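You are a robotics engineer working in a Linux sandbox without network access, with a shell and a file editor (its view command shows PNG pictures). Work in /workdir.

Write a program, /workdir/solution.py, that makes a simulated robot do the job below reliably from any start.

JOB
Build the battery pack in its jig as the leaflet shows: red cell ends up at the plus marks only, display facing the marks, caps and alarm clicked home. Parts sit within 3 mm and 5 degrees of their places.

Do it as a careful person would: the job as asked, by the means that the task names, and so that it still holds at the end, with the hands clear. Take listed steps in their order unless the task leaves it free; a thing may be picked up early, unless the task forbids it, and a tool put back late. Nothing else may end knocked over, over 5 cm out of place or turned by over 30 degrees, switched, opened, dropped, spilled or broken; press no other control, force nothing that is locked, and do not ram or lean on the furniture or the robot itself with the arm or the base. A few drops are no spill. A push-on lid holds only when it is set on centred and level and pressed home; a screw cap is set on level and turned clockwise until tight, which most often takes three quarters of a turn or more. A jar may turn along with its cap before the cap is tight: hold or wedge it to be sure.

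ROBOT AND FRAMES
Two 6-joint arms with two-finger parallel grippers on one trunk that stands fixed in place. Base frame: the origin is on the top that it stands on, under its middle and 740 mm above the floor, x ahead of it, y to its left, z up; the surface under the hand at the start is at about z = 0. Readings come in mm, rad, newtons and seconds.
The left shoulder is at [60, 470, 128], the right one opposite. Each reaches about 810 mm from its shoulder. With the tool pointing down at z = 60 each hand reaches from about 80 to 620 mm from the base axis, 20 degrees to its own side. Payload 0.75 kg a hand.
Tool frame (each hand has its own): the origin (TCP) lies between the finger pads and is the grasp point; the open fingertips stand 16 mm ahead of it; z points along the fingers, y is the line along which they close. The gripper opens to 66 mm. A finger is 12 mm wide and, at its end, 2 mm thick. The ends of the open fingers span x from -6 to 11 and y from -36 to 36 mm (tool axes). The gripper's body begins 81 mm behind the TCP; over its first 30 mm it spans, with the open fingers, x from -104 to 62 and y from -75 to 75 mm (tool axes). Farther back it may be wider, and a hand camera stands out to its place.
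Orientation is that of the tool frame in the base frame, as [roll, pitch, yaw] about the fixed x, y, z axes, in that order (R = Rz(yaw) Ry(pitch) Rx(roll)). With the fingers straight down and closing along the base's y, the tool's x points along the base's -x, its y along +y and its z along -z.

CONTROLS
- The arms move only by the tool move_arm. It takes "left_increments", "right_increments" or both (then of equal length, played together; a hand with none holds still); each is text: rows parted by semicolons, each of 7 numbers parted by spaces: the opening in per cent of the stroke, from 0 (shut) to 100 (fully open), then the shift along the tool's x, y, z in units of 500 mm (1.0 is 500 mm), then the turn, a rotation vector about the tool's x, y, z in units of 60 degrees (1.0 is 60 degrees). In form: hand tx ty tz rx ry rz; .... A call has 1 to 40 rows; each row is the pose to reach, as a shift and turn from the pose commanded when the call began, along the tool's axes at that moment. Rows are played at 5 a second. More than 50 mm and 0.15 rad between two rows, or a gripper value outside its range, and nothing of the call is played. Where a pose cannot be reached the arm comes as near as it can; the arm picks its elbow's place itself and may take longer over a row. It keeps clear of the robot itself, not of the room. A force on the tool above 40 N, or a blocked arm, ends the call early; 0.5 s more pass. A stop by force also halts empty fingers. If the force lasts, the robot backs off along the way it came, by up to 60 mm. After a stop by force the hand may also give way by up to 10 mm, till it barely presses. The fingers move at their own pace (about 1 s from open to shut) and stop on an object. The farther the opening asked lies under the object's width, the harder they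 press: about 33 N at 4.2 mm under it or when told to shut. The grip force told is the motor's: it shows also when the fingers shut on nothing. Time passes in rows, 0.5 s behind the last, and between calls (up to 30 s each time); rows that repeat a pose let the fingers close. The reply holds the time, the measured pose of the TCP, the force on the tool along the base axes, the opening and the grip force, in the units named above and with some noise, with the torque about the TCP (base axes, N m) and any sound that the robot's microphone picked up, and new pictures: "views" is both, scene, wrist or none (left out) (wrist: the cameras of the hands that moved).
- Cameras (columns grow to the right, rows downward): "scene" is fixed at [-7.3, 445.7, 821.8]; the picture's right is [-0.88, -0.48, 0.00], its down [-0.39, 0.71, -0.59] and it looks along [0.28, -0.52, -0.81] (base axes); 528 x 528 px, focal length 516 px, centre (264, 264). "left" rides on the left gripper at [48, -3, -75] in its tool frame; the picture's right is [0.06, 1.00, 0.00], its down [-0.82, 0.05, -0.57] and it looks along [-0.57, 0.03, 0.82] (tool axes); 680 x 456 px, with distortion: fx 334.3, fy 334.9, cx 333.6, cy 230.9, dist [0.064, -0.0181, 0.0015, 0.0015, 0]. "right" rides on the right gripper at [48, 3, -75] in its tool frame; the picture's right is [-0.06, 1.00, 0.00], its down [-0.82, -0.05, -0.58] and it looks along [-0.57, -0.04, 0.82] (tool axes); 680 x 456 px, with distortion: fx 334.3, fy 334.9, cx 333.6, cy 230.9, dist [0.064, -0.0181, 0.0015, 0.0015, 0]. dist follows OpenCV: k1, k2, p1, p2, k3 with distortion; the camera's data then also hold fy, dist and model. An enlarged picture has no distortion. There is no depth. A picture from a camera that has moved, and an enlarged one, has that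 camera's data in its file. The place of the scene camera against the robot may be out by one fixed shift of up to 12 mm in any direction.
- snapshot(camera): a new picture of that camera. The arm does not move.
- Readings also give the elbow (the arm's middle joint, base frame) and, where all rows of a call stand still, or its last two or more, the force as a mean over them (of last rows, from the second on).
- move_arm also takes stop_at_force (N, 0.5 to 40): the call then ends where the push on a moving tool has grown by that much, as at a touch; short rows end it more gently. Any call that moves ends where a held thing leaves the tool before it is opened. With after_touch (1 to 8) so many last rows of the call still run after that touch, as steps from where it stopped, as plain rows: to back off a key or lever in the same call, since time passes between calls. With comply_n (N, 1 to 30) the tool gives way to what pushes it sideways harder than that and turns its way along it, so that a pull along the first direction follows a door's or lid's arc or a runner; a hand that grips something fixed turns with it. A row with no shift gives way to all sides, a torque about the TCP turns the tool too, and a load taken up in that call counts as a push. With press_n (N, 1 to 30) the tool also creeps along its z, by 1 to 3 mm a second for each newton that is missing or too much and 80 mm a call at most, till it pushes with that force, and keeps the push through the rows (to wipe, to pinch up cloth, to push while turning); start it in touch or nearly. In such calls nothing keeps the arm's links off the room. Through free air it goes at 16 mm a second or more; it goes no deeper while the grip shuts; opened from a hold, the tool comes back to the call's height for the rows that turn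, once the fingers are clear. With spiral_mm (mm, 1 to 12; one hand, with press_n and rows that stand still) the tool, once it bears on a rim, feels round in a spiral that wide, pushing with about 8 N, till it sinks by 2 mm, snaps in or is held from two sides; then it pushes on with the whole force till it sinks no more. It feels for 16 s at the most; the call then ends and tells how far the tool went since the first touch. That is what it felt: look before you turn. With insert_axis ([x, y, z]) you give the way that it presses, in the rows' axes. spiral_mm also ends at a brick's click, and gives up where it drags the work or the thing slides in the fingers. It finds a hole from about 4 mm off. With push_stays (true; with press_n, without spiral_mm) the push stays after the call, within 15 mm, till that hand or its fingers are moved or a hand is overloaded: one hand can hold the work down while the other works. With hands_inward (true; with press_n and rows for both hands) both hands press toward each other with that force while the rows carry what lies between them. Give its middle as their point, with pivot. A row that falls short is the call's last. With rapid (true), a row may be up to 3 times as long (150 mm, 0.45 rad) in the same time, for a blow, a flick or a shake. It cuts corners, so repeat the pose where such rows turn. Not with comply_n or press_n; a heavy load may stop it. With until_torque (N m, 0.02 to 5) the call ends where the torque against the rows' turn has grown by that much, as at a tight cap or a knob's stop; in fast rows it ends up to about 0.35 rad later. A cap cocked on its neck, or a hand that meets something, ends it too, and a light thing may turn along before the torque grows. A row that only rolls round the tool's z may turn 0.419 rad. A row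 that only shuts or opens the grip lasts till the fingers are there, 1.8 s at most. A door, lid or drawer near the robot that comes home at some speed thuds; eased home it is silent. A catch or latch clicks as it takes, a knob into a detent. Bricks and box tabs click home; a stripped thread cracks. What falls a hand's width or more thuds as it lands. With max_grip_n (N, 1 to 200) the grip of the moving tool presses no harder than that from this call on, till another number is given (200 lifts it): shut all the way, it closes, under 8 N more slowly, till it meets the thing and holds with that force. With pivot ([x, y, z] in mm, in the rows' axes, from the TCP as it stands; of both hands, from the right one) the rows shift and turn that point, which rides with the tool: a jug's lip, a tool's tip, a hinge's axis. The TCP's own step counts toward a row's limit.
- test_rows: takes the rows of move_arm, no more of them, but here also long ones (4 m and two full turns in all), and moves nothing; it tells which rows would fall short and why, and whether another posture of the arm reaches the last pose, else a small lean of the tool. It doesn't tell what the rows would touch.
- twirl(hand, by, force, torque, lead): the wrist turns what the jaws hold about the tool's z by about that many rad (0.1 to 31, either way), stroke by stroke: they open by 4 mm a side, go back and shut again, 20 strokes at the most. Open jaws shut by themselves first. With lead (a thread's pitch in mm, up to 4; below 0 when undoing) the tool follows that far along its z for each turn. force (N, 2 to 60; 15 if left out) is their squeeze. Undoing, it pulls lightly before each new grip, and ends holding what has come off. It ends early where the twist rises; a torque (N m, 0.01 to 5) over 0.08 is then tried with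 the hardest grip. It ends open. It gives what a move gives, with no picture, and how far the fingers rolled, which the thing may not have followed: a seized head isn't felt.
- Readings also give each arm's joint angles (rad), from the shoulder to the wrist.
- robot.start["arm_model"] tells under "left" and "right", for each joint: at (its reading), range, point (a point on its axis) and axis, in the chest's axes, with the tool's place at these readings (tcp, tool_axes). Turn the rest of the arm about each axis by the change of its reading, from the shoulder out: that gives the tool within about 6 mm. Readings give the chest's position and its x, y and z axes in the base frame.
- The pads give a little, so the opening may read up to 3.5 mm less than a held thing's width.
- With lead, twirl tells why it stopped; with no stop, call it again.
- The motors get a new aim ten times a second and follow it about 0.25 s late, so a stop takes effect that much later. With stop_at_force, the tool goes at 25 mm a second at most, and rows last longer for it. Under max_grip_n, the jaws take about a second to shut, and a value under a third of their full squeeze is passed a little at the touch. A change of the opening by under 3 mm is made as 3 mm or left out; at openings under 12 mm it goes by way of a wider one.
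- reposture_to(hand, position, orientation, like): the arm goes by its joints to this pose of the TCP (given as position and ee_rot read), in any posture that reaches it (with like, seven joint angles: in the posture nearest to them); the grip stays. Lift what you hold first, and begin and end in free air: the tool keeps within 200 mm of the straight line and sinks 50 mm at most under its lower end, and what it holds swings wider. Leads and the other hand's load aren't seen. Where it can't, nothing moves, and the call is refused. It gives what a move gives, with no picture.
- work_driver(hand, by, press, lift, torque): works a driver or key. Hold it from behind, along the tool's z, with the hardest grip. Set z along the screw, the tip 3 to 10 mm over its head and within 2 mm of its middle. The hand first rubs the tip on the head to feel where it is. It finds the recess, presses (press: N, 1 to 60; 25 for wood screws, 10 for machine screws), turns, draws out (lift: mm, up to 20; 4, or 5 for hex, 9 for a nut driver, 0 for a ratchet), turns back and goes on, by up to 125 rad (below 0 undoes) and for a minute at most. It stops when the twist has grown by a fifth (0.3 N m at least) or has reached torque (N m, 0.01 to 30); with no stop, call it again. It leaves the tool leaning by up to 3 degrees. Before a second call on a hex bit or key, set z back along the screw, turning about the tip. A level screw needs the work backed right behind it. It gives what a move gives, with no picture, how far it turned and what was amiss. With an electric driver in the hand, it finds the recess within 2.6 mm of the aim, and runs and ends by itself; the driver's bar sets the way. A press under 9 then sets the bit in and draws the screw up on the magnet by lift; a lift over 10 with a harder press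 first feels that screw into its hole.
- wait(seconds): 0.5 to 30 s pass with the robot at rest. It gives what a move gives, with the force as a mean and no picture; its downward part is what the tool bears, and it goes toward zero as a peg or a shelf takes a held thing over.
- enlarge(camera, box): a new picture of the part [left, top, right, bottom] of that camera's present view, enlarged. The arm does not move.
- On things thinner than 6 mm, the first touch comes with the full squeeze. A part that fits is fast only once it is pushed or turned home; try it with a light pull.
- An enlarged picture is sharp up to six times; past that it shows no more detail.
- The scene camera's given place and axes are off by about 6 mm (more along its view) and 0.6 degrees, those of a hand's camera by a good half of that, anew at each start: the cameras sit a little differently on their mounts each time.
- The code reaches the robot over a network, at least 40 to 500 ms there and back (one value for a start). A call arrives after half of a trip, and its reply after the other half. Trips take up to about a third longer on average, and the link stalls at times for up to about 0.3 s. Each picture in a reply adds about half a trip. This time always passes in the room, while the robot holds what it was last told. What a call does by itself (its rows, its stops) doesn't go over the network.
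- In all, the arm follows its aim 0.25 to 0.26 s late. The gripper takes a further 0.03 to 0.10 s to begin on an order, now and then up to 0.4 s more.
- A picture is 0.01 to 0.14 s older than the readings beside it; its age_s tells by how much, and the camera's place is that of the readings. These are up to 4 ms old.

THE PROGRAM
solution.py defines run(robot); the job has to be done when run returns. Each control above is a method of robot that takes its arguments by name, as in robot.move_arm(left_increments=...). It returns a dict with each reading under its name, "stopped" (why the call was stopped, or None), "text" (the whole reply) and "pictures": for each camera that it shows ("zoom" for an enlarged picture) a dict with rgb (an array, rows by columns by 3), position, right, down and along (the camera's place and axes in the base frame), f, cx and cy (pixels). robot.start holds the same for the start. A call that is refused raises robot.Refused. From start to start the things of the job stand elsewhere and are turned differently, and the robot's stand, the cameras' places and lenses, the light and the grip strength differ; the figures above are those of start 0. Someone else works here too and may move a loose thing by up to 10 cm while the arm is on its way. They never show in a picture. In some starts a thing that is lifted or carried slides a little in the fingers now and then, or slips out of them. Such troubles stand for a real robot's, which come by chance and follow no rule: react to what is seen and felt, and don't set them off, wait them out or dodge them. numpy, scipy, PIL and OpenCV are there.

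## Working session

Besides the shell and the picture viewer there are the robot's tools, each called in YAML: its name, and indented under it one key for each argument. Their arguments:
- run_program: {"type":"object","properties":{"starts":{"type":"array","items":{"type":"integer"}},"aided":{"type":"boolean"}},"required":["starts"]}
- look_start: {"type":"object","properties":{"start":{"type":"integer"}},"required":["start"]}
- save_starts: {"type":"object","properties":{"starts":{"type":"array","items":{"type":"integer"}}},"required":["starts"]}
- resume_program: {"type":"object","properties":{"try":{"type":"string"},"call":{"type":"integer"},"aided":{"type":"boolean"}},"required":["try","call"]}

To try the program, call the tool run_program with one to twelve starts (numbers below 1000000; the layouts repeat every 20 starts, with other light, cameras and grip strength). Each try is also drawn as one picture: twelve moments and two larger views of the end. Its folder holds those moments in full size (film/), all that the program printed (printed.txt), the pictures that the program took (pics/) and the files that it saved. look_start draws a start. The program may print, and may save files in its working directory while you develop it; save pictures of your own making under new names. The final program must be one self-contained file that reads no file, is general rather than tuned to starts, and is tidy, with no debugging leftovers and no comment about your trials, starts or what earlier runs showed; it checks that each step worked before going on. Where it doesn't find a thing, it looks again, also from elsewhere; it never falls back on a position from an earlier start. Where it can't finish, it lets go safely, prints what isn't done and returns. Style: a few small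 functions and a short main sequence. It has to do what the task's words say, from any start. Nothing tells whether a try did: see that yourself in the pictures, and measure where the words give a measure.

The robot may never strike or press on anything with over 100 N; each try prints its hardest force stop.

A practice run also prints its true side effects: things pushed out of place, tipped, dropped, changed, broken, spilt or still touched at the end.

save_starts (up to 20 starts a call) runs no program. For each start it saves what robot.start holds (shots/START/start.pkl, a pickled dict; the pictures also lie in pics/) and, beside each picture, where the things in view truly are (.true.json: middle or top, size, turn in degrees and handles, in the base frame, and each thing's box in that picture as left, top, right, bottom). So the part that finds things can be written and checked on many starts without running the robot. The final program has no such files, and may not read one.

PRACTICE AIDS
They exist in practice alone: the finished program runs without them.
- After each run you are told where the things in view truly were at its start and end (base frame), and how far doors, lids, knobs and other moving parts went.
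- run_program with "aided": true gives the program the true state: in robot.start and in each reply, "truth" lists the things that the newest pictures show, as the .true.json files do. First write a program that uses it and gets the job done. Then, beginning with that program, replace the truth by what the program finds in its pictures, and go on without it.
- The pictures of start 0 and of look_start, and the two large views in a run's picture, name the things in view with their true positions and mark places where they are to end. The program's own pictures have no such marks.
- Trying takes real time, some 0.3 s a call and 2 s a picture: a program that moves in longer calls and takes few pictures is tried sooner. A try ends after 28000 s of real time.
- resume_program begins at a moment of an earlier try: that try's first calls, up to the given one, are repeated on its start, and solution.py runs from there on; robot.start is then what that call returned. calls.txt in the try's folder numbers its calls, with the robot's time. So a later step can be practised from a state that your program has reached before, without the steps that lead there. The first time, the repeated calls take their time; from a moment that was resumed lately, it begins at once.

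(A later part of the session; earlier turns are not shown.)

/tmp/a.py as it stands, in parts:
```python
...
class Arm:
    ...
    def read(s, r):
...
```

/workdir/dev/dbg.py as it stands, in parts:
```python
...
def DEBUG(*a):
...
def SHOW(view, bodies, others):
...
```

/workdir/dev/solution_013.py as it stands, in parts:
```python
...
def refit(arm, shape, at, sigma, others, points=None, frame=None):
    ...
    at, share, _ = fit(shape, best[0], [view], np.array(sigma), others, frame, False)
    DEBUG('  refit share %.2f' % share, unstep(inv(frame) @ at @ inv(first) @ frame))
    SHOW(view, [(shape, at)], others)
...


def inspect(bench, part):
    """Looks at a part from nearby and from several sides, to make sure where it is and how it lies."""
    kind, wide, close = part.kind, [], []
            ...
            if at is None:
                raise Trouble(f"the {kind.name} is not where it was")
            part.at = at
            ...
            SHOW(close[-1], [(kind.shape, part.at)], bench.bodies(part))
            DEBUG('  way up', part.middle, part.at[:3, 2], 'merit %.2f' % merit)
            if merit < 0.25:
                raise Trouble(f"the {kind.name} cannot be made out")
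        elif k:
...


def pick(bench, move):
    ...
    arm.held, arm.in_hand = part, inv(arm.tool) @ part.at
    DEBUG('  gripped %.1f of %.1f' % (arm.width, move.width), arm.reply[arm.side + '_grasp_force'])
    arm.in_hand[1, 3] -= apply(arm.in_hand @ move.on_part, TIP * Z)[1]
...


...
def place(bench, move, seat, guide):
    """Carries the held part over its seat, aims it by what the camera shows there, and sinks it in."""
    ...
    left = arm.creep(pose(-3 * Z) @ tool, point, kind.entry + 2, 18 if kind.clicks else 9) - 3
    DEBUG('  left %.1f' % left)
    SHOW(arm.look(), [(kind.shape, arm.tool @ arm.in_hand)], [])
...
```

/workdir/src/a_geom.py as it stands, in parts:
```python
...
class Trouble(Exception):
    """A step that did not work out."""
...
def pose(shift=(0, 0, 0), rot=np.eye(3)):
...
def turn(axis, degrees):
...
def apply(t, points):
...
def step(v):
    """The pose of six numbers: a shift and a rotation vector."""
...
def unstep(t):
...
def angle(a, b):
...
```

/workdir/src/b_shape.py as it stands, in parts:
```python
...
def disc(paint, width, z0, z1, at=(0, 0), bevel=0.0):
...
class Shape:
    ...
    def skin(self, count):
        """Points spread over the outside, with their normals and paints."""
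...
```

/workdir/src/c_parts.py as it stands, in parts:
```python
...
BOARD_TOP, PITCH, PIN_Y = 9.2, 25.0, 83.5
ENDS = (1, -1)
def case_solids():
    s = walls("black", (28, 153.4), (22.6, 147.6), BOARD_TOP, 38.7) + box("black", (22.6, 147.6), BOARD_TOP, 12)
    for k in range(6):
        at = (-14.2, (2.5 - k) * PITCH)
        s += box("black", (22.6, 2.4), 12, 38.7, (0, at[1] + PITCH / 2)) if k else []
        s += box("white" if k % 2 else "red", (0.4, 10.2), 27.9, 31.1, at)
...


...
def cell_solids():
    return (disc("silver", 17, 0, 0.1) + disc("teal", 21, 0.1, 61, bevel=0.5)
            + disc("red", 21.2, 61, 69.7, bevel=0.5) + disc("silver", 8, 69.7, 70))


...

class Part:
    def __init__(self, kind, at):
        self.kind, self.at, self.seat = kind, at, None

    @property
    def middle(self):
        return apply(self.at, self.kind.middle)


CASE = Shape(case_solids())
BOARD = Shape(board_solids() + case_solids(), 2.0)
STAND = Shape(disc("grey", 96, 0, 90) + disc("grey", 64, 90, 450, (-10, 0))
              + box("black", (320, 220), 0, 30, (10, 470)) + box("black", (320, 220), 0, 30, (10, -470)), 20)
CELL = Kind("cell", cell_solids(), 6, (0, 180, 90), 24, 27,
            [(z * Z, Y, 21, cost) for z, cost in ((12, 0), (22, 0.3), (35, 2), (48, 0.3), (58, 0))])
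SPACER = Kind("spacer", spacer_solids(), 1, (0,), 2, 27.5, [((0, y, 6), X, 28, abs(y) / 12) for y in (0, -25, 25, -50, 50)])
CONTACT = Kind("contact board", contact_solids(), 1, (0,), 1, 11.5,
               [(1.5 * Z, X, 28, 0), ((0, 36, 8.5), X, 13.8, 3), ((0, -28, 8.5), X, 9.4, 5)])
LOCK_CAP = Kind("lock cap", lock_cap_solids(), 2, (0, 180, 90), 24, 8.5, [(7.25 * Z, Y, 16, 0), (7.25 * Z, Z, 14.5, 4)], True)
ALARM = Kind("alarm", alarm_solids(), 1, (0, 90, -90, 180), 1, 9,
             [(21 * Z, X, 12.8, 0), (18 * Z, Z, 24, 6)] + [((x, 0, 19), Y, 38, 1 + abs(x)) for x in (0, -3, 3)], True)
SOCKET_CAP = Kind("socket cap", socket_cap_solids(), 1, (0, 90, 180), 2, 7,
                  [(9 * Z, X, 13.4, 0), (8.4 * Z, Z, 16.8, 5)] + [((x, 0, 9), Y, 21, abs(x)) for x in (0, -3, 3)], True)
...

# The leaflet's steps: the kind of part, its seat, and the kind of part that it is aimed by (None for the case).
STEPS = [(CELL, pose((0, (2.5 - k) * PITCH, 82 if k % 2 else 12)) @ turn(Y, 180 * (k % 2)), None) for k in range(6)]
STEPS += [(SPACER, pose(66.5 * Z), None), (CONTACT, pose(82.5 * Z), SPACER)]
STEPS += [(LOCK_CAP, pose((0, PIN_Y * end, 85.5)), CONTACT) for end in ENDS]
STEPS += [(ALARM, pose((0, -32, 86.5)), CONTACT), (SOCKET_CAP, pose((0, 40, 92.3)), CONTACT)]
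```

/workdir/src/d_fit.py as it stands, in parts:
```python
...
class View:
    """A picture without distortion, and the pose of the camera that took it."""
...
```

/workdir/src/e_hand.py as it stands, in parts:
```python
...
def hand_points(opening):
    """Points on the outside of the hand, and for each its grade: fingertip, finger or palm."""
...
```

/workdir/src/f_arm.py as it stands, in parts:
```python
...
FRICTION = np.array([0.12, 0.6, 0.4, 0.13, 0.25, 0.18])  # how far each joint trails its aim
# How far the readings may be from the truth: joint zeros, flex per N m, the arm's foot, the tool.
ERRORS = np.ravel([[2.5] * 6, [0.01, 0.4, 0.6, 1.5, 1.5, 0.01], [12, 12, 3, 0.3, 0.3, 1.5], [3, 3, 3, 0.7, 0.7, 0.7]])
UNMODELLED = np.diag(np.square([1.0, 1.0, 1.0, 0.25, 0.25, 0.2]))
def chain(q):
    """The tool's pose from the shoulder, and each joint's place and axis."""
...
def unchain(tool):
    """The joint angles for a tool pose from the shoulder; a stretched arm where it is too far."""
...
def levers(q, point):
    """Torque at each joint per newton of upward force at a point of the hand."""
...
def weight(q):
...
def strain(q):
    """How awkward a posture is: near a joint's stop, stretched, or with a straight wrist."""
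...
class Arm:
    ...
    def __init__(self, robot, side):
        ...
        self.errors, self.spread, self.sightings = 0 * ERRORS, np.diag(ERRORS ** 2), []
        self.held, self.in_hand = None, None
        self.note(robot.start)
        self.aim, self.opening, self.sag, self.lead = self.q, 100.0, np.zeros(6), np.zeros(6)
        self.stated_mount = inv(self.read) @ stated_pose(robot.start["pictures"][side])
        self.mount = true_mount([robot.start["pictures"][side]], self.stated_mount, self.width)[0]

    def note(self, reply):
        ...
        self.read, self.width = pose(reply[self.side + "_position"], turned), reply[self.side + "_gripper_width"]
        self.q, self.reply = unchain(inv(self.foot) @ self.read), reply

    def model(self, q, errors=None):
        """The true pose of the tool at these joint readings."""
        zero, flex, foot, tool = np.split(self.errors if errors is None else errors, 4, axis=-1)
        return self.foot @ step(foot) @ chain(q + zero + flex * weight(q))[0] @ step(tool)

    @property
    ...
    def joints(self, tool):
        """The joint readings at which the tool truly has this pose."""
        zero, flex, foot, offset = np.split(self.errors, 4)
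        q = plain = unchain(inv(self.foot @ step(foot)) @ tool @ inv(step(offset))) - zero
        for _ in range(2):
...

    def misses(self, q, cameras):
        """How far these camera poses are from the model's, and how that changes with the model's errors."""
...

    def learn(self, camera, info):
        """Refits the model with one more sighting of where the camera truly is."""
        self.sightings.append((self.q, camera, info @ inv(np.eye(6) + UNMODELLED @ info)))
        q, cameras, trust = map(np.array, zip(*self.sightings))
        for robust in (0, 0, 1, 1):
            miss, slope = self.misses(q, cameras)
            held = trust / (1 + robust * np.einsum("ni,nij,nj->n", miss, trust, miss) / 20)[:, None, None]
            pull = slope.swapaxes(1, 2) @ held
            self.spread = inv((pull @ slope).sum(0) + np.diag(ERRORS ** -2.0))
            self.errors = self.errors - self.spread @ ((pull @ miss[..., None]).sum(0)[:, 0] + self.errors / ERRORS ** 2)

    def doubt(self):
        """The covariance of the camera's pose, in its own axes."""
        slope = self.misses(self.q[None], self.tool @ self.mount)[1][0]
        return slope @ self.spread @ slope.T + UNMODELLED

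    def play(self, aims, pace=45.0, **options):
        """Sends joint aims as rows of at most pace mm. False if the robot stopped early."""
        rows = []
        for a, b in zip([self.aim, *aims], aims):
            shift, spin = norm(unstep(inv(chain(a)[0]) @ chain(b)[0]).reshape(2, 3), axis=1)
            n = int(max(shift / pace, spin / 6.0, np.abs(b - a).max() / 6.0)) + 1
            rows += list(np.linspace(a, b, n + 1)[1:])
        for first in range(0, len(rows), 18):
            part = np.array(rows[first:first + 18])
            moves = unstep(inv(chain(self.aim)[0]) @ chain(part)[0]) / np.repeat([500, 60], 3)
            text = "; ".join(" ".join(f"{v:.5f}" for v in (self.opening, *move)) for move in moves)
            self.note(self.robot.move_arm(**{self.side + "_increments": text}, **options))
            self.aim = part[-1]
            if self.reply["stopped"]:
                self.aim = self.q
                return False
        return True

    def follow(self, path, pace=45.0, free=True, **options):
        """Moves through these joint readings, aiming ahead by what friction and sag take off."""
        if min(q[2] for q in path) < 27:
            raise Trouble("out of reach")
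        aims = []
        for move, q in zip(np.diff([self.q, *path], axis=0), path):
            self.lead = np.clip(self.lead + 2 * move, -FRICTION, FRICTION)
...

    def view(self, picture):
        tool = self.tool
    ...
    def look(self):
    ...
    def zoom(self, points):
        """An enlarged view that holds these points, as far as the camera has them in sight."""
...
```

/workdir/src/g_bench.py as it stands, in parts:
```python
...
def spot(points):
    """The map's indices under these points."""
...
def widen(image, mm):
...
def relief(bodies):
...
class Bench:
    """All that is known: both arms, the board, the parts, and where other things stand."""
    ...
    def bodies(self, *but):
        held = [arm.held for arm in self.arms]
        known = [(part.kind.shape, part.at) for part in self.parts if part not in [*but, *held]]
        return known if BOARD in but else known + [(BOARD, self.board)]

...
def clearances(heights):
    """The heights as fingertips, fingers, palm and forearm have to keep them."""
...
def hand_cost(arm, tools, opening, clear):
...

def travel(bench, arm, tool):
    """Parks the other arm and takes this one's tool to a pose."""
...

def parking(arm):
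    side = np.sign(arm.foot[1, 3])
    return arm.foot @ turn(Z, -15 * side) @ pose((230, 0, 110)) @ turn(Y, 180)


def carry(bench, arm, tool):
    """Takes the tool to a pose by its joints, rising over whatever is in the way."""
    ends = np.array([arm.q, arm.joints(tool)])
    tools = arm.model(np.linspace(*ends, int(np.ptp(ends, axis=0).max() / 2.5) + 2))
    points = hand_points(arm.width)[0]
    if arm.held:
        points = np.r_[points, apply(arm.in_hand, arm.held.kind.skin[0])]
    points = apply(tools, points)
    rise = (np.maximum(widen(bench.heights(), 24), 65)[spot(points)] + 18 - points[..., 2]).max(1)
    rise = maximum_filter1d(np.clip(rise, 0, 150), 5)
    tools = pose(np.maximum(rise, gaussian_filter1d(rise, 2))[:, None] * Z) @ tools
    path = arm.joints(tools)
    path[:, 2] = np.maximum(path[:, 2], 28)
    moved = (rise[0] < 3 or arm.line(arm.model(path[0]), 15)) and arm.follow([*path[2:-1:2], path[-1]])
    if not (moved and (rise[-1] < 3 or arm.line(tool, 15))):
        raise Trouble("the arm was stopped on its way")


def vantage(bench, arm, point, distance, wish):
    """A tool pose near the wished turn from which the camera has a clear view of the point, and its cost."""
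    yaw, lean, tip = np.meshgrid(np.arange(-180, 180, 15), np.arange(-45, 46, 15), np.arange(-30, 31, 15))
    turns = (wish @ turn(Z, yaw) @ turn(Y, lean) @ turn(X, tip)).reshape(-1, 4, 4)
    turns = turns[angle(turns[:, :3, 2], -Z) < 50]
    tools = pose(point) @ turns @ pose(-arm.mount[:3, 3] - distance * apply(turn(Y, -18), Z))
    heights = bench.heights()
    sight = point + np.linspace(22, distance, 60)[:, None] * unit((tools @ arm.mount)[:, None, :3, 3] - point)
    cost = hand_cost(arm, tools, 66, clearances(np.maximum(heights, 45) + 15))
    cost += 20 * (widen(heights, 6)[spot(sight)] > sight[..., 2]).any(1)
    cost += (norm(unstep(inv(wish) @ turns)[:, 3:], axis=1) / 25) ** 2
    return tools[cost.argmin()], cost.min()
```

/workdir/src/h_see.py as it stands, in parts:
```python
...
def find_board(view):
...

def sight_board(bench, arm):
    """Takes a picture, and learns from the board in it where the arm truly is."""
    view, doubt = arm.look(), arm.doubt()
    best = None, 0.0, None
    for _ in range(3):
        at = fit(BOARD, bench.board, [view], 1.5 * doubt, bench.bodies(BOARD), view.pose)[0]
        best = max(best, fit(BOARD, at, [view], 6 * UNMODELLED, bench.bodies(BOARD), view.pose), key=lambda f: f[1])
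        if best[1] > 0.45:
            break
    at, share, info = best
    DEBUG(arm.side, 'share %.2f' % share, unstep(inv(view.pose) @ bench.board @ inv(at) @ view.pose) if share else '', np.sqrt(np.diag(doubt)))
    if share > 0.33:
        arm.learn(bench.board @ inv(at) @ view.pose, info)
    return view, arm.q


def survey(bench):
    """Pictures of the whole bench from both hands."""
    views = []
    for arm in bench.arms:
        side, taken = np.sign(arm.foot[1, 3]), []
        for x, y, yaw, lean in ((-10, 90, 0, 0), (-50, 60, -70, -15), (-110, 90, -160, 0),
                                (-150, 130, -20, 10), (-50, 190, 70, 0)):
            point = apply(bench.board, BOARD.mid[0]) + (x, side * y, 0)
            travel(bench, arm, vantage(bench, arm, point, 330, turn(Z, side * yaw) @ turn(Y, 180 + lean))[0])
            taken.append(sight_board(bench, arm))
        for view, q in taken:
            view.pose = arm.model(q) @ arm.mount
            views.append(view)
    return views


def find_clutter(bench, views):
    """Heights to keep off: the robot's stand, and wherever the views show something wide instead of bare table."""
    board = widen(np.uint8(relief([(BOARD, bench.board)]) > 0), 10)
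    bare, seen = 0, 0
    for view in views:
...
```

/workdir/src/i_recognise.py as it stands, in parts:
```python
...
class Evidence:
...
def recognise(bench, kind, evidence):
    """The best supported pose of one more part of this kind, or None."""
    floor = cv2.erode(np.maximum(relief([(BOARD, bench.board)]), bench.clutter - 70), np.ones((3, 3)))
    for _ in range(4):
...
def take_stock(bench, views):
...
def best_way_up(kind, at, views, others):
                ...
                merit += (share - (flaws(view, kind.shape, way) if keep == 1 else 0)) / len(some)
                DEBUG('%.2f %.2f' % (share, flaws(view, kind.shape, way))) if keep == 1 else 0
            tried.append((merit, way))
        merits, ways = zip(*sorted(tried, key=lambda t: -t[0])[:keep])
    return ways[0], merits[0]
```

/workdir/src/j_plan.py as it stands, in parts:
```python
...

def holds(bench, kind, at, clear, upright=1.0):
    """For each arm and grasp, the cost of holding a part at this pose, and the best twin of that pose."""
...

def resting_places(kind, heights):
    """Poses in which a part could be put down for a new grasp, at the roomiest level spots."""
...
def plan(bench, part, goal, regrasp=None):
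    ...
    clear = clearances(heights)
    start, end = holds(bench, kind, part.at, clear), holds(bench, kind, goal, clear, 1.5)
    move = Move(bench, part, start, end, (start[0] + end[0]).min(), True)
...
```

View /workdir/pics/t.png

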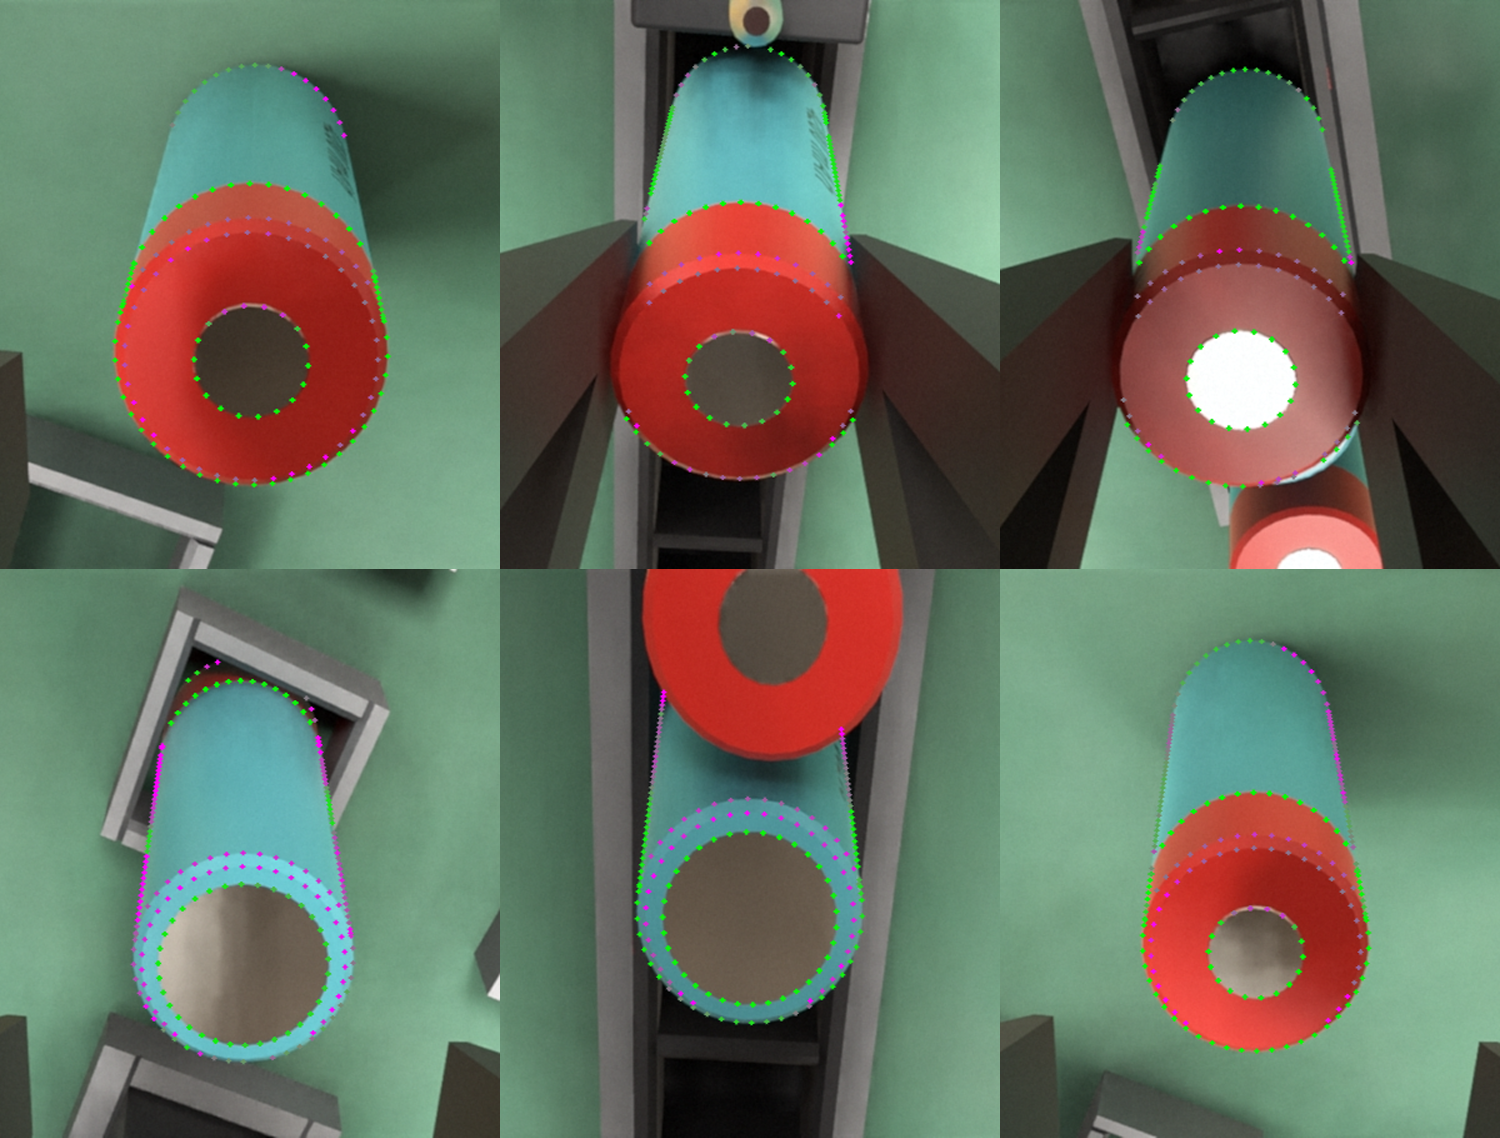

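```bash
cd /workdir && python - <<'E'
import re
def sub(f, a, b, n=1):
    s = open(f).read(); assert s.count(a) >= 1, (f, a); open(f, 'w').write(s.replace(a, b, n))
f='src/c_parts.py'
sub(f, '''    return (disc("silver", 17, 0, 0.1) + disc("teal", 21, 0.1, 61, bevel=0.5)
            + disc("red", 21.2, 61, 69.7, bevel=0.5) + disc("silver", 8, 69.7, 70))''',
'''    return (disc("silver", 16.3, 0, 0.1) + disc("teal", 19.5, 0.1, 1.1) + disc("teal", 21.2, 1.1, 58.2)
            + disc("red", 21.2, 58.2, 69) + disc("red", 19.5, 69, 69.9) + disc("silver", 8.8, 69.9, 70))''')
s=open(f).read()
a=s.index('class Part:'); b=s.index('CASE = Shape')
s=s[:a]+'''class Part:
    """One part. Its place is in the tool's frame while an arm holds it, and else in the base frame."""

    def __init__(self, kind, at):
        self.kind, self.place, self.arm, self.seat = kind, at, None, None

    @property
    def at(self):
        return self.arm.tool @ self.place if self.arm else self.place

    @at.setter
    def at(self, at):
        self.place = inv(self.arm.tool) @ at if self.arm else at

    @property
    def middle(self):
        return apply(self.at, self.kind.middle)


'''+s[b:]
a=s.index('# The leaflet')
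s=s[:a]+'''# The leaflet's steps: the kind of part, its seat, and the kind of part that it is aimed by (None for the case).
STEPS = [(CELL, pose((0, (k - 2.5) * PITCH, 13.2 if k % 2 else 83.2)) @ turn(Y, 180 * (k + 1)), None) for k in range(6)]
STEPS += [(SPACER, pose(66.5 * Z), None), (CONTACT, pose(83.7 * Z), None)]
STEPS += [(LOCK_CAP, pose((0, PIN_Y * end, 86.7)), None) for end in ENDS]
STEPS += [(ALARM, pose((0, -32, 87.7)), CONTACT), (SOCKET_CAP, pose((0, 40, 93.5)), CONTACT)]
'''
s=s.replace('(0, 180, 90), 24, 27,','(0, 180, 90), 24, 25.5,').replace('(0,), 1, 11.5,','(0,), 1, 10.3,').replace('24, 8.5, [','24, 7.3, [').replace('180), 1, 9,','180), 1, 6,')
s=s.replace('box("black", (22.6, 147.6), BOARD_TOP, 12)','box("black", (22.6, 147.6), BOARD_TOP, 13.2)').replace('(22.6, 2.4), 12, 38.7','(22.6, 2.4), 13.2, 38.7')
open(f,'w').write(s)

f='src/f_arm.py'
s=open(f).read()
s=s.replace('''# How far the readings may''','''STIFFNESS = np.radians([43, 265, 227, 10, 37, 10])  # N m per degree
TOUCH = 7.5  # the upward force, as read, that friction alone does not explain
# How far the readings may''')
s=s.replace('''        self.held, self.in_hand = None, None
        self.note(robot.start)
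        self.aim, self.opening, self.sag, self.lead = self.q, 100.0, np.zeros(6), np.zeros(6)
''','''        self.held, self.local = None, np.eye(4)
        self.note(robot.start)
        self.aim, self.opening, self.sag = self.q, 66.0, np.zeros(6)
''')
s=s.replace('''        self.q, self.reply = unchain(inv(self.foot) @ self.read), reply
''','''        self.q, self.force = unchain(inv(self.foot) @ self.read), np.array(reply[self.side + "_wrist_force"])
        self.reply = reply
''')
s=s.replace('''flex * weight(q))[0] @ step(tool)
''','''flex * weight(q))[0] @ step(tool) @ self.local
''').replace('''@ tool @ inv(step(offset))) - zero''','''@ tool @ inv(step(offset) @ self.local)) - zero''')
a=s.index('    def learn('); b=s.index('    def view(')
s=s[:a]+'''    def learn(self, camera, info):
        """Refits the model with one more sighting of where the camera truly is. What is left over holds locally."""
        self.sightings.append((self.q, camera, info @ inv(np.eye(6) + UNMODELLED @ info)))
        q, cameras, trust = map(np.array, zip(*self.sightings))
        self.local = np.eye(4)
        for robust in (0, 0, 1, 1):
            miss, slope = self.misses(q, cameras)
            held = trust / (1 + robust * np.einsum("ni,nij,nj->n", miss, trust, miss) / 20)[:, None, None]
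            pull = slope.swapaxes(1, 2) @ held
            self.spread = inv((pull @ slope).sum(0) + np.diag(ERRORS ** -2.0))
            self.errors = self.errors - self.spread @ ((pull @ miss[..., None]).sum(0)[:, 0] + self.errors / ERRORS ** 2)
        self.local = self.mount @ step(-UNMODELLED @ trust[-1] @ self.misses(q, cameras)[0][-1]) @ inv(self.mount)

    def doubt(self):
        """The covariance of the camera's pose, in its own axes."""
        slope = self.misses(self.q[None], self.tool @ self.mount)[1][0]
        return slope @ self.spread @ slope.T + UNMODELLED

    def play(self, aims, pace=45.0, **options):
        """Sends joint aims as rows of at most pace mm."""
        rows = []
        for a, b in zip([self.aim, *aims], aims):
            shift, spin = norm(unstep(inv(chain(a)[0]) @ chain(b)[0]).reshape(2, 3), axis=1)
            n = int(max(shift / pace, spin / 6.0, np.abs(b - a).max() / 6.0)) + 1
            rows += list(np.linspace(a, b, n + 1)[1:])
        for first in range(0, len(rows), 18):
            part = np.array(rows[first:first + 18])
            moves = unstep(inv(chain(self.aim)[0]) @ chain(part)[0]) / np.repeat([500, 60], 3)
            text = "; ".join(" ".join(f"{v:.5f}" for v in (min(self.opening / 0.66, 100), *move)) for move in moves)
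            self.note(self.robot.move_arm(**{self.side + "_increments": text}, **options))
            self.aim = self.q if self.reply["stopped"] else part[-1]
            TRACE(self)
            if self.reply["stopped"]:
                raise Trouble(f"the {self.side} arm was stopped ({self.reply['stopped']})")

    def follow(self, path, pace=45.0):
        """Moves through these joint readings, aiming ahead by what friction and sag take off."""
        if min(q[2] for q in path) < 27:
            raise Trouble("the place is out of reach")
        aims, lead = [], np.clip(self.aim + self.sag - self.q, -FRICTION, FRICTION)
        for move, q in zip(np.diff([self.q, *path], axis=0), path):
            lead = np.clip(lead + 4 * move, -FRICTION, FRICTION)
            aims.append(q - self.sag + lead)
        self.play(aims, pace)
        moved = (np.abs(lead) >= FRICTION) & (np.ptp([*path], axis=0) > 3)
        self.sag = np.clip(self.sag + 0.5 * moved * (self.q - path[-1]), -1, 1)

    def line(self, tool, pace=8.0):
        """Moves the tool straight to a pose."""
        here = self.tool
        move = unstep(inv(here) @ tool)
        parts = np.linspace(0, 1, int(norm(move) / (0.8 * pace)) + 3)[1:, None]
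        self.follow(self.joints(here @ step(parts * move)), pace)

    def plumb(self, tool, point=TIP * Z, entry=0.0, firm=TOUCH, within=0.5):
        """Goes straight up or down to a pose in short steps, steering a point of the hand along the plumb line.

        The steps are shortest near both ends and entry mm above the pose. What bars the way is pushed
        straight down with up to firm newtons, or till it clicks. Gives the height that is left.
        """
        goal, steered = apply(tool, point), np.zeros(2)
        first = left = apply(self.tool, point)[2] - goal[2]
        self.line(pose((first - np.clip(first, -3, 3)) * Z) @ tool)
        for _ in range(150):
            here, before = apply(self.tool, point), left
            left = here[2] - goal[2]
            barred = self.force[2] > TOUCH and before - left < 0.5 and first > 0
            STEP(self, here - goal, unstep(self.tool @ inv(tool))[3:], barred)
            if left * np.sign(first) < within or self.clicked or norm(self.force) > 35 or barred and self.force[2] > firm:
                break
            if barred:
                change = -2.0 * levers(self.q, point) / STIFFNESS
            else:
                stride = np.clip(min(abs(left), abs(left - entry), abs(left - first) + 5) / 3, max(1, within), 8)
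                play = np.repeat([0.8 * (0 < left < entry - 1), 0.2], 3)
                miss = np.r_[goal - here, unstep(tool @ inv(self.tool))[3:]]
                move = np.clip(0.7 * (miss - np.clip(miss, -play, play)), -1.5, 1.5) * (1, 1, 1, 0.4, 0.4, 0.4)
                move[2] = -np.sign(first) * (0.4 if 0 < left - entry < 5 and norm(miss[:2]) > 1.3 else stride)
                change = np.diff(self.joints(np.array([np.eye(4), pose(here) @ step(move) @ pose(-here)]) @ self.tool), axis=0)[0]
                steered += move[:2]
            if norm(steered) > 25:
                raise Trouble(f"the {self.side} hand is caught on something")
            self.play([self.aim + change / 2, self.aim + change])
        return left

    @property
    def clicked(self):
        return "click" in self.reply["text"].lower()

    def relax(self):
        """Stops pushing, and stays in place."""
        self.play([self.q - self.sag] * 2, 6)

    def grip(self, width):
        self.opening = width
        self.play([self.aim] * 3)

'''+s[b:]
open(f,'w').write(s)

f='src/g_bench.py'
s=open(f).read()
s=s.replace('''        held = [arm.held for arm in self.arms]
        known = [(part.kind.shape, part.at) for part in self.parts if part not in [*but, *held]]
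''','''        known = [(part.kind.shape, part.at) for part in self.parts if part not in but]
''')
a=s.index('def travel('); b=s.index('def vantage(')
s=s[:a]+'''def parking(arm):
    return arm.foot @ turn(Z, -15 * np.sign(arm.foot[1, 3])) @ pose((230, 0, 110)) @ turn(Y, 180)


def park(bench, *arms):
    for arm in arms:
        if norm(arm.tool[:3, 3] - parking(arm)[:3, 3]) > 60:
            carry(bench, arm, parking(arm))


def travel(bench, arm, tool):
    """Parks the other arm and takes this one's tool to a pose, or as near above it as is safe."""
    park(bench, *(other for other in bench.arms if other is not arm))
    carry(bench, arm, tool)


def carry(bench, arm, tool):
    """Takes the tool towards a pose by its joints, keeping above whatever is in the way."""
    ends = np.array([arm.q, arm.joints(tool)])
    tools = arm.model(np.linspace(*ends, int(np.ptp(ends, axis=0).max() / 2.5) + 2))
    points = hand_points(max(arm.width, arm.opening))[0]
    if arm.held:
        points = np.r_[points, apply(arm.held.place, arm.held.kind.skin[0])]
    points = apply(tools, points)
    rise = (np.maximum(widen(bench.heights(arm.held), 24), 72)[spot(points)] + 20 - points[..., 2]).max(1)
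    rise = maximum_filter1d(np.clip(rise, 0, 150), 5)
    first, rise = rise[0], np.maximum(rise, gaussian_filter1d(rise, 2))
    path = arm.joints(pose(rise[:, None] * Z) @ tools)
    path[:, 2] = np.maximum(path[:, 2], 28)
    if first > 8:
        arm.plumb(pose(min(first, 45) * Z) @ arm.tool, within=4)
        arm.line(arm.model(path[0]), 15)
    arm.follow([*path[2:-1:2], path[-1]])


'''+s[b:]
open(f,'w').write(s)

f='src/h_see.py'
s=open(f).read()
a=s.index('def sight_board('); b=s.index('def find_clutter(')
s=s[:a]+'''def sight_board(bench, arm):
    """Takes a picture, and learns from the board in it where the arm truly is."""
    arm.local = np.eye(4)
    view, doubt = arm.look(), arm.doubt()
    best = None, 0.0, None
    for wide in (1.5, 3, 12):
        at = fit(BOARD, bench.board, [view], wide * doubt, bench.bodies(BOARD), view.pose)[0]
        best = max(best, fit(BOARD, at, [view], 6 * UNMODELLED, bench.bodies(BOARD), view.pose), key=lambda f: f[1] - 0.03 * (f is not best))
        if best[1] > 0.45:
            break
    at, share, info = best
    DEBUG('  sight', arm.side, 'share %.2f' % share, unstep(inv(view.pose) @ bench.board @ inv(at) @ view.pose) if share else '', np.sqrt(np.diag(inv(info + inv(UNMODELLED)))) if share else '')
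    if share > 0.33:
        arm.learn(bench.board @ inv(at) @ view.pose, info)
        view.pose = arm.tool @ arm.mount
    return view


def survey(bench):
    """Pictures of the whole bench from both hands."""
    views = []
    for arm in bench.arms:
        side, taken = np.sign(arm.foot[1, 3]), []
        for x, y, yaw, lean in ((-10, 90, 0, 0), (-50, 60, -70, -15), (-110, 90, -160, 0),
                                (-150, 130, -20, 10), (-50, 190, 70, 0)):
            point = apply(bench.board, BOARD.mid[0]) + (x, side * y, 0)
            travel(bench, arm, vantage(bench, arm, point, 330, turn(Z, side * yaw) @ turn(Y, 180 + lean))[0])
            taken.append((sight_board(bench, arm), arm.q))
        arm.local = np.eye(4)
        for view, q in taken:
            view.pose = arm.model(q) @ arm.mount
            views.append(view)
    return views


'''+s[b:]
open(f,'w').write(s)

f='src/i_recognise.py'
sub(f,'''    floor = cv2.erode(np.maximum(relief([(BOARD, bench.board)]), bench.clutter - 70), np.ones((3, 3)))''',
'''    built = bench.bodies(*(part for part in bench.parts if part.seat is None))
    floor = cv2.erode(np.maximum(relief(built), bench.clutter - 70), np.ones((3, 3)))''')
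sub(f,'''                DEBUG('%.2f %.2f' % (share, flaws(view, kind.shape, way))) if keep == 1 else 0
''','')
sub(f,'''    return ways[0], merits[0]''','''        DEBUG('   merits', np.array(sorted(t[0] for t in tried)[::-1][:4]))
    return ways[0], merits[0]''')

f='src/j_plan.py'
s=open(f).read()
a=s.index('def holds('); b=s.index('def resting_places(')
s=s[:a]+'''def hold_cost(arm, tools, width, middle, clear, upright):
    """How unwise it is to hold a part with these tool poses: for the arm, for the camera's view, and for the lean."""
    below = apply(inv(tools @ arm.mount), (middle - 35 * Z)[..., None, :])[:, 0]
    return (hand_cost(arm, tools, width + ROOM, clear) + 0.3 * strain(arm.joints(pose(40 * Z) @ tools))
            + (15 * np.maximum(np.abs(below[:, 1] / below[:, 2]) - 0.5, 0)) ** 2
            + upright * (angle(tools[:, :3, 2], -Z) / 30) ** 2 + 30 * tools[:, 2, 1] ** 2)


def holds(bench, kind, at, clear, upright=1.0):
    """For each arm and grasp, the cost of holding a part at this pose, and the best twin of that pose."""
    on_part, widths, own = grasps(kind)
    tools = at @ kind.twins[:, None] @ on_part
    usable = (angle(tools[..., :3, 2], -Z) < 75) & (np.abs(tools[..., 2, 1]) < (0.2 if len(kind.twins) > 2 else 0.5))
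    costs = np.full((2, *usable.shape), 1e3)
    for (k, arm), width in product(enumerate(bench.arms), set(widths)):
        some = usable & (widths == width)
        if some.any():
            costs[k, some] = hold_cost(arm, tools[some], width, apply(at, kind.middle), clear, upright)
    return costs.min(1) + own / 2, at @ kind.twins[costs.argmin(1)]


'''+s[b:]
s=s.replace("holds(bench, kind, goal, clear, 1.5)","holds(bench, kind, goal, clear, 1 + kind.middle[2] / 10)")
open(f,'w').write(s)
E
cat > src/k_skills.py <<'E'


# ---------------------------------------------------------------- picking and placing

def refit(shape, at, views, sigma, others, centre):
    """A body's pose in these views, searched ever wider about the given one, and the share of its edges found."""
    sigma, first, best = np.array(sigma), at, (at, 0.0)
    for wide in (1, 2, 4):
        at, share, _ = fit(shape, first, views, wide * sigma, others, centre)
        best = max(best, (at, share - 0.025 * wide), key=lambda f: f[1])
        if best[1] > 0.6:
            break
    at, share, _ = fit(shape, best[0], views, sigma, others, centre, False)
    DEBUG('  refit share %.2f' % share, unstep(inv(centre) @ at @ inv(first) @ centre), 'wide', wide)
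    SHOW(views[-1], [(shape, at)], others)
    return at, share


def locate(bench, part, arm, sigma, centre=None):
    """Corrects a part's pose by an enlarged picture of it. Gives the share of its edges that was found."""
    kind = part.kind
    view = arm.zoom(apply(part.at, kind.middle + 1.15 * (kind.shape.corners - kind.middle) + 4 * np.sign(kind.shape.corners - kind.middle)))
    part.at, share = refit(kind.shape, part.at, [view], sigma, bench.bodies(part), pose(part.middle) if centre is None else centre)
    return share


def inspect(bench, part):
    """Looks at a part from nearby and from several sides, to make sure where it is and how it lies."""
    kind, wide, close = part.kind, [], []
    arm = bench.arms[int(part.middle[1] < 0)]
    heading = np.degrees(np.arctan2(*(part.middle - arm.foot[:3, 3])[1::-1]))
    for k in range(3):
        reach = 170 + norm(kind.shape.bounds[1]) + 60 * (k == 0)
        options = [vantage(bench, arm, part.middle, reach, turn(Z, heading + flip) @ turn(Y, 160)) for flip in (0, 180)]
        travel(bench, arm, min(options, key=lambda option: option[1])[0])
        wide.append(sight_board(bench, arm))
        if k == 1:
            at = recognise(bench, kind, [Evidence(bench, view, part) for view in wide])
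            if at is None:
                raise Trouble(f"the {kind.name} is not where it was")
            part.at = at
        if k and kind.clicks:
            close.append(arm.zoom(part.middle + (norm(kind.shape.bounds[1]) / 2 + 14) * np.r_[np.eye(3), -np.eye(3)]))
            part.at, merit = best_way_up(kind, part.at, close, bench.bodies(part))
            SHOW(close[-1], [(kind.shape, part.at)], bench.bodies(part))
            DEBUG('  way up', part.middle, part.at[:3, 2], 'merit %.2f' % merit)
            if merit < 0.25:
                raise Trouble(f"the {kind.name} cannot be made out")
        elif k:
            return
        heading = heading + 90 if k == 0 or abs(part.at[2, 2]) > 0.7 else np.degrees(np.arctan2(*part.at[1::-1, 2]))


def pick(bench, move):
    """Takes hold of a part."""
    arm, part, name = move.arm, move.part, move.part.kind.name
    part.at, tool = move.start, move.start @ move.on_part
    above = max(apply(part.at, part.kind.shape.corners)[:, 2].max() - apply(tool, TIP * Z)[2], 8) + 18
    arm.opening = move.width + ROOM
    travel(bench, arm, pose(above * Z) @ tool)
    sight_board(bench, arm)
    if arm.tool[2, 3] > tool[2, 3] + above + 12:
        arm.plumb(pose(above * Z) @ tool, within=4)
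        arm.play([arm.aim])
    if locate(bench, part, arm, [2.5, 2.5, 1.5, 2, 2, 3]) < 0.35:
        raise Trouble(f"the {name} is not where it was")
    if arm.plumb(part.at @ move.on_part) > 3:
        raise Trouble(f"the fingers cannot get at the {name}")
    arm.relax()
    arm.grip(0)
    DEBUG('  gripped %.1f of %.1f' % (arm.width, move.width), unstep(inv(arm.tool) @ part.at @ move.on_part))
    if abs(arm.width - move.width + 1.5) > 3:
        arm.grip(move.width + ROOM)
        raise Trouble(f"the fingers missed the {name}")
    off = unstep(inv(arm.tool) @ part.at @ move.on_part)
    arm.held, part.arm, part.place = part, arm, step(off * (1, 0, 1, 0, 1, 0)) @ inv(move.on_part)


def hover(bench, arm, goal):
    """Brings the held part above a pose, and measures there how it sits in the fingers. Gives the picture."""
    part = arm.held
    aside = part.place[1, :3] @ goal[:3, :3].T * 38 * (part.kind.shape.bounds[1, 1] > 50)
    travel(bench, arm, pose(aside + (part.kind.entry + 18) * Z) @ goal @ inv(part.place))
    view = sight_board(bench, arm)
    if locate(bench, part, arm, [1.5, 0.4, 1.5, 1, 3, 1], arm.tool @ pose(TIP * Z)) < 0.3:
        raise Trouble(f"the {part.kind.name} has slipped")
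    return view


def release(arm):
    """Opens the fingers and draws them up."""
    part = arm.held
    arm.relax()
    part.place, part.arm, arm.held = part.at, None, None
    arm.grip(arm.width + ROOM)
    arm.plumb(pose(35 * Z) @ arm.tool, within=4)
    arm.play([arm.aim])


def put_down(bench, arm, goal):
    """Stands the held part on the bench."""
    part = arm.held
    hover(bench, arm, goal)
    tool = goal @ inv(part.place)
    if arm.plumb(pose(-5 * Z) @ tool, apply(part.place, part.kind.middle), 5) > 10:
        raise Trouble(f"there is no room for the {part.kind.name}")
    release(arm)


def aim(bench, arm, goal, guide, wide):
    """The goal, corrected by where the camera sees the case or the part that holds the seat."""
    kind = arm.held.kind
    shape, base = (guide.kind.shape, guide.at) if guide else (CASE, bench.board)
    mouth = apply(goal, kind.middle) + (kind.entry - kind.middle[2]) * Z
    close = arm.zoom(mouth + (norm(kind.shape.bounds[1, :2]) + 35) * np.r_[np.eye(3), -np.eye(3)] * (1, 1, 0.3))
    at, share = refit(shape, base, [wide, close], [0.8, 0.8, 0.5, 0.2, 0.2, 0.3], bench.bodies(guide or BOARD), pose(mouth))
    return (at @ inv(base) if share > 0.3 else np.eye(4)) @ goal


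def insert(bench, arm, goal, guide):
    """Sinks the held part into its seat, aiming anew whenever it sticks on the way, and pushes it home."""
    part, kind = arm.held, arm.held.kind
    for offset in ((0, 0, 0), (0, 0, 0), (1, 0, 0), (-1, 0, 0), (0, 1, 0), (0, -1, 0)):
        seat = pose(offset) @ aim(bench, arm, goal, guide, hover(bench, arm, goal))
        tool = seat @ inv(part.place)
        point = apply(inv(tool), apply(seat, kind.middle) - kind.middle)
        left = arm.plumb(pose(-3 * Z) @ tool, point, kind.entry + 3, 14) - 3
        DEBUG('  left %.1f' % left)
        if left < max(kind.entry / 4, 3.5):
            break
        SHOW(arm.look(), [(kind.shape, part.at)], [])
        arm.relax()
    else:
        raise Trouble(f"the {kind.name} does not go in")
    if kind.clicks and not arm.clicked:
        left = arm.plumb(pose(-3 * Z) @ tool, point, kind.entry + 3, 34) - 3
        DEBUG('  pressed, left %.1f' % left, arm.clicked)
    release(arm)
    part.at = seat
    share = locate(bench, part, arm, [1, 1, 1.5, 1, 1, 1])
    off = unstep(inv(seat) @ part.at)
    DEBUG('  seated', part.middle, 'off', off)
    if share < 0.3 or norm(part.middle - apply(seat, kind.middle)) > 4:
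        raise Trouble(f"the {kind.name} does not sit in its place")
E
cat > src/l_main.py <<'E'


# ---------------------------------------------------------------- the job

def look_around(bench):
    """Finds the board, and then all that is on the bench."""
    if bench.board is not None:
        park(bench, *bench.arms)
    board, share = find_board(View(bench.robot.snapshot(camera="scene")["pictures"]["scene"]))
    if bench.board is None or share > 0.3 and norm(unstep(inv(bench.board) @ board) * np.repeat([1, 4], 3)) > 8:
        bench.board = board
        for part in bench.parts:
            part.at = part.at if part.seat is None else board @ part.seat
    take_stock(bench, survey(bench))


def free_hands(bench):
    """Puts down whatever the hands still hold, at the handiest free spot."""
    for arm in bench.arms:
        part = arm.held
        if part:
            arm.play([arm.aim] * 3)
            if arm.width < 5:
                part.place, part.arm, arm.held = part.at, None, None
                continue
            heights = bench.heights(part)
            places = (np.array(list(resting_places(part.kind, heights)))[:, None] @ part.kind.twins).reshape(-1, 4, 4)
            middles = apply(places, part.kind.middle[None])[:, 0]
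            costs = hold_cost(arm, places @ inv(part.place), arm.width, middles, clearances(heights), 1)
            put_down(bench, arm, places[costs.argmin()])


def install(bench, kind, seat, by, careful):
    """Builds in the handiest part of a kind, by way of new grasps where it lies awkwardly."""
    goal, guide = bench.board @ seat, next((part for part in bench.parts if part.kind is by), None)
    loose = [part for part in bench.parts if part.kind is kind and part.seat is None]
    if not loose:
        raise Trouble(f"no {kind.name} is to be seen")
    part = min(loose, key=lambda part: plan(bench, part, goal).cost) if loose[1:] else loose[0]
    for _ in range(5):
        if careful or kind.clicks or abs(part.at[2, 2]) < 0.7:
            inspect(bench, part)
        move = plan(bench, part, goal, 8)
        DEBUG('MOVE', kind.name, part.middle, move.arm.side, 'cost %.1f' % move.cost, move.final, 't', move.arm.reply['t'], 'tilts %.0f %.0f' % (angle((move.start @ move.on_part)[:3, 2], -Z), angle((move.goal @ move.on_part)[:3, 2], -Z)), 'width', move.width, 'cpu %.0f' % time.process_time())
        if move.cost > 150:
            break
        pick(bench, move)
        if move.final:
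            insert(bench, move.arm, move.goal, guide)
            part.seat = seat
            return
        put_down(bench, move.arm, move.goal)
        careful = True
    raise Trouble(f"there is no way to bring the {kind.name} to its place")


def run(robot):
    bench, todo, troubles = Bench(robot), list(STEPS), 0
    in_doubt = True
    while todo and troubles < 6:
        try:
            if in_doubt:
                free_hands(bench)
                look_around(bench)
            in_doubt = False
            install(bench, *todo[0], troubles > 0)
            todo, troubles = todo[1:], 0
        except (Trouble, robot.Refused) as trouble:
            print(f"Trying again: {trouble}.")
            DEBUG('TROUBLE', trouble)
            in_doubt, troubles = True, troubles + 1
    try:
        free_hands(bench)
        park(bench, *bench.arms)
    except (Trouble, robot.Refused) as trouble:
        print(f"The hands could not be cleared: {trouble}.")
    print("Not built in: " + ", ".join(kind.name for kind, _, _ in todo) + "." if todo else "The pack is built.")
E
cat >> dev/dbg.py <<'E'
CALLS = []
def TRACE(arm):
    r = arm.reply
    CALLS.append((arm.side, r['t'], arm.aim.copy(), arm.q.copy(), arm.force, r[arm.side + '_moment'], arm.width, arm.sag.copy()))
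    extra = [l for l in r['text'].split('\n') if l.strip() and not l.startswith(('left_', 'right_', 'chest', 't:', 'left joints', 'right joints'))]
    extra = [l for l in extra if '.png' not in l]
    if extra or r['stopped']: DEBUG('  TEXT', r['t'], r['stopped'], extra)
def STEP(arm, miss, spin, barred):
    DEBUG('    step', miss, spin, arm.force, 'B' * int(barred))
if 'run' in globals() and not globals().get('OFFLINE'):
    real_run = run
    def run(robot):
        t0 = time.time()
        try: real_run(robot)
        finally:
            pickle.dump(CALLS, open('calls.pkl', 'wb')); DEBUG('END real %.0f cpu %.0f' % (time.time() - t0, time.process_time()))
E
python dev/build.py dev/dbg.py && python -c "
exec(open('/workdir/dev/lib.py').read())
for k,s,b in STEPS: print(k.name, apply(s,k.middle), s[2,2])"; cat dev/pl.py
```

```text
cell [  0.  -62.5  48.2] -1.0
cell [ -0.  -37.5  48.2] 1.0
cell [  0.  -12.5  48.2] -1.0
cell [-0.  12.5 48.2] 1.0
cell [ 0.  37.5 48.2] -1.0
cell [-0.  62.5 48.2] 1.0
spacer [ 0.    0.   74.51] 1.0
contact board [ 0.    0.   92.15] 1.0
lock cap [ 0.   83.5  93.95] 1.0
lock cap [  0.   -83.5   93.95] 1.0
alarm [  0.   -32.   102.85] 1.0
socket cap [  0.   40.  101.9] 1.0
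__name__='x'
exec(open('/workdir/dev/gt.py').read())
G=pickle.load(open('dev/gt.pkl','rb')); KK={k.name:k for k in KINDS}
class A(Arm):
    def __init__(s,side,err,mount): s.side,s.foot,s.errors,s.mount,s.held=side,pose(SHOULDER[side]),err,mount,None
class B(Bench):
    def __init__(s,d): s.board,s.parts,s.clutter=d['board'],[],relief([]); s.arms=[A(*a) for a in zip(SHOULDER,d['errors'],d['mounts'])]
def desc(m):
    a,b=m.start@m.on_part,m.goal@m.on_part; cl=clearances(bench.heights(m.part))
    return '%-13s %s %-5s cost %5.1f w%2d tip %s pick tilt %2.0f (%.1f s%.1f) place tilt %2.0f (%.1f s%.1f) %s'%(m.part.kind.name,np.rint(m.part.middle).astype(int),m.arm.side,m.cost,m.width,apply(m.on_part,TIP*Z).round(1),angle(a[:3,2],-Z),hand_cost(m.arm,a[None],m.width+ROOM,cl)[0],strain(m.arm.joints(a)),angle(b[:3,2],-Z),hand_cost(m.arm,b[None],m.width+ROOM,cl)[0],strain(m.arm.joints(b)),'' if m.final else 'PUT %s t%.0f'%(np.rint(m.goal[:3,3]),angle(m.goal[:3,2],Z)))
for f in [RUNS[int(a)] for a in sys.argv[1:]]:
    d=load(f); bench=B(d); bench.clutter=find_clutter(bench,d['survey']); print(f)
    bench.parts=[Part(KK[g[0]],g[1]) for g in G[f]]
    for kind,seat,ref in STEPS:
        goal=bench.board@seat; t0=time.time()
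        part=min((plan(bench,p,goal) for p in bench.parts if p.kind is kind and p.seat is None),key=lambda m:m.cost).part
        for i in range(4):
            m=plan(bench,part,goal,8); print(desc(m),'%.1fs'%(time.time()-t0)); part.at=m.goal
            if m.final: part.seat=seat; break
```

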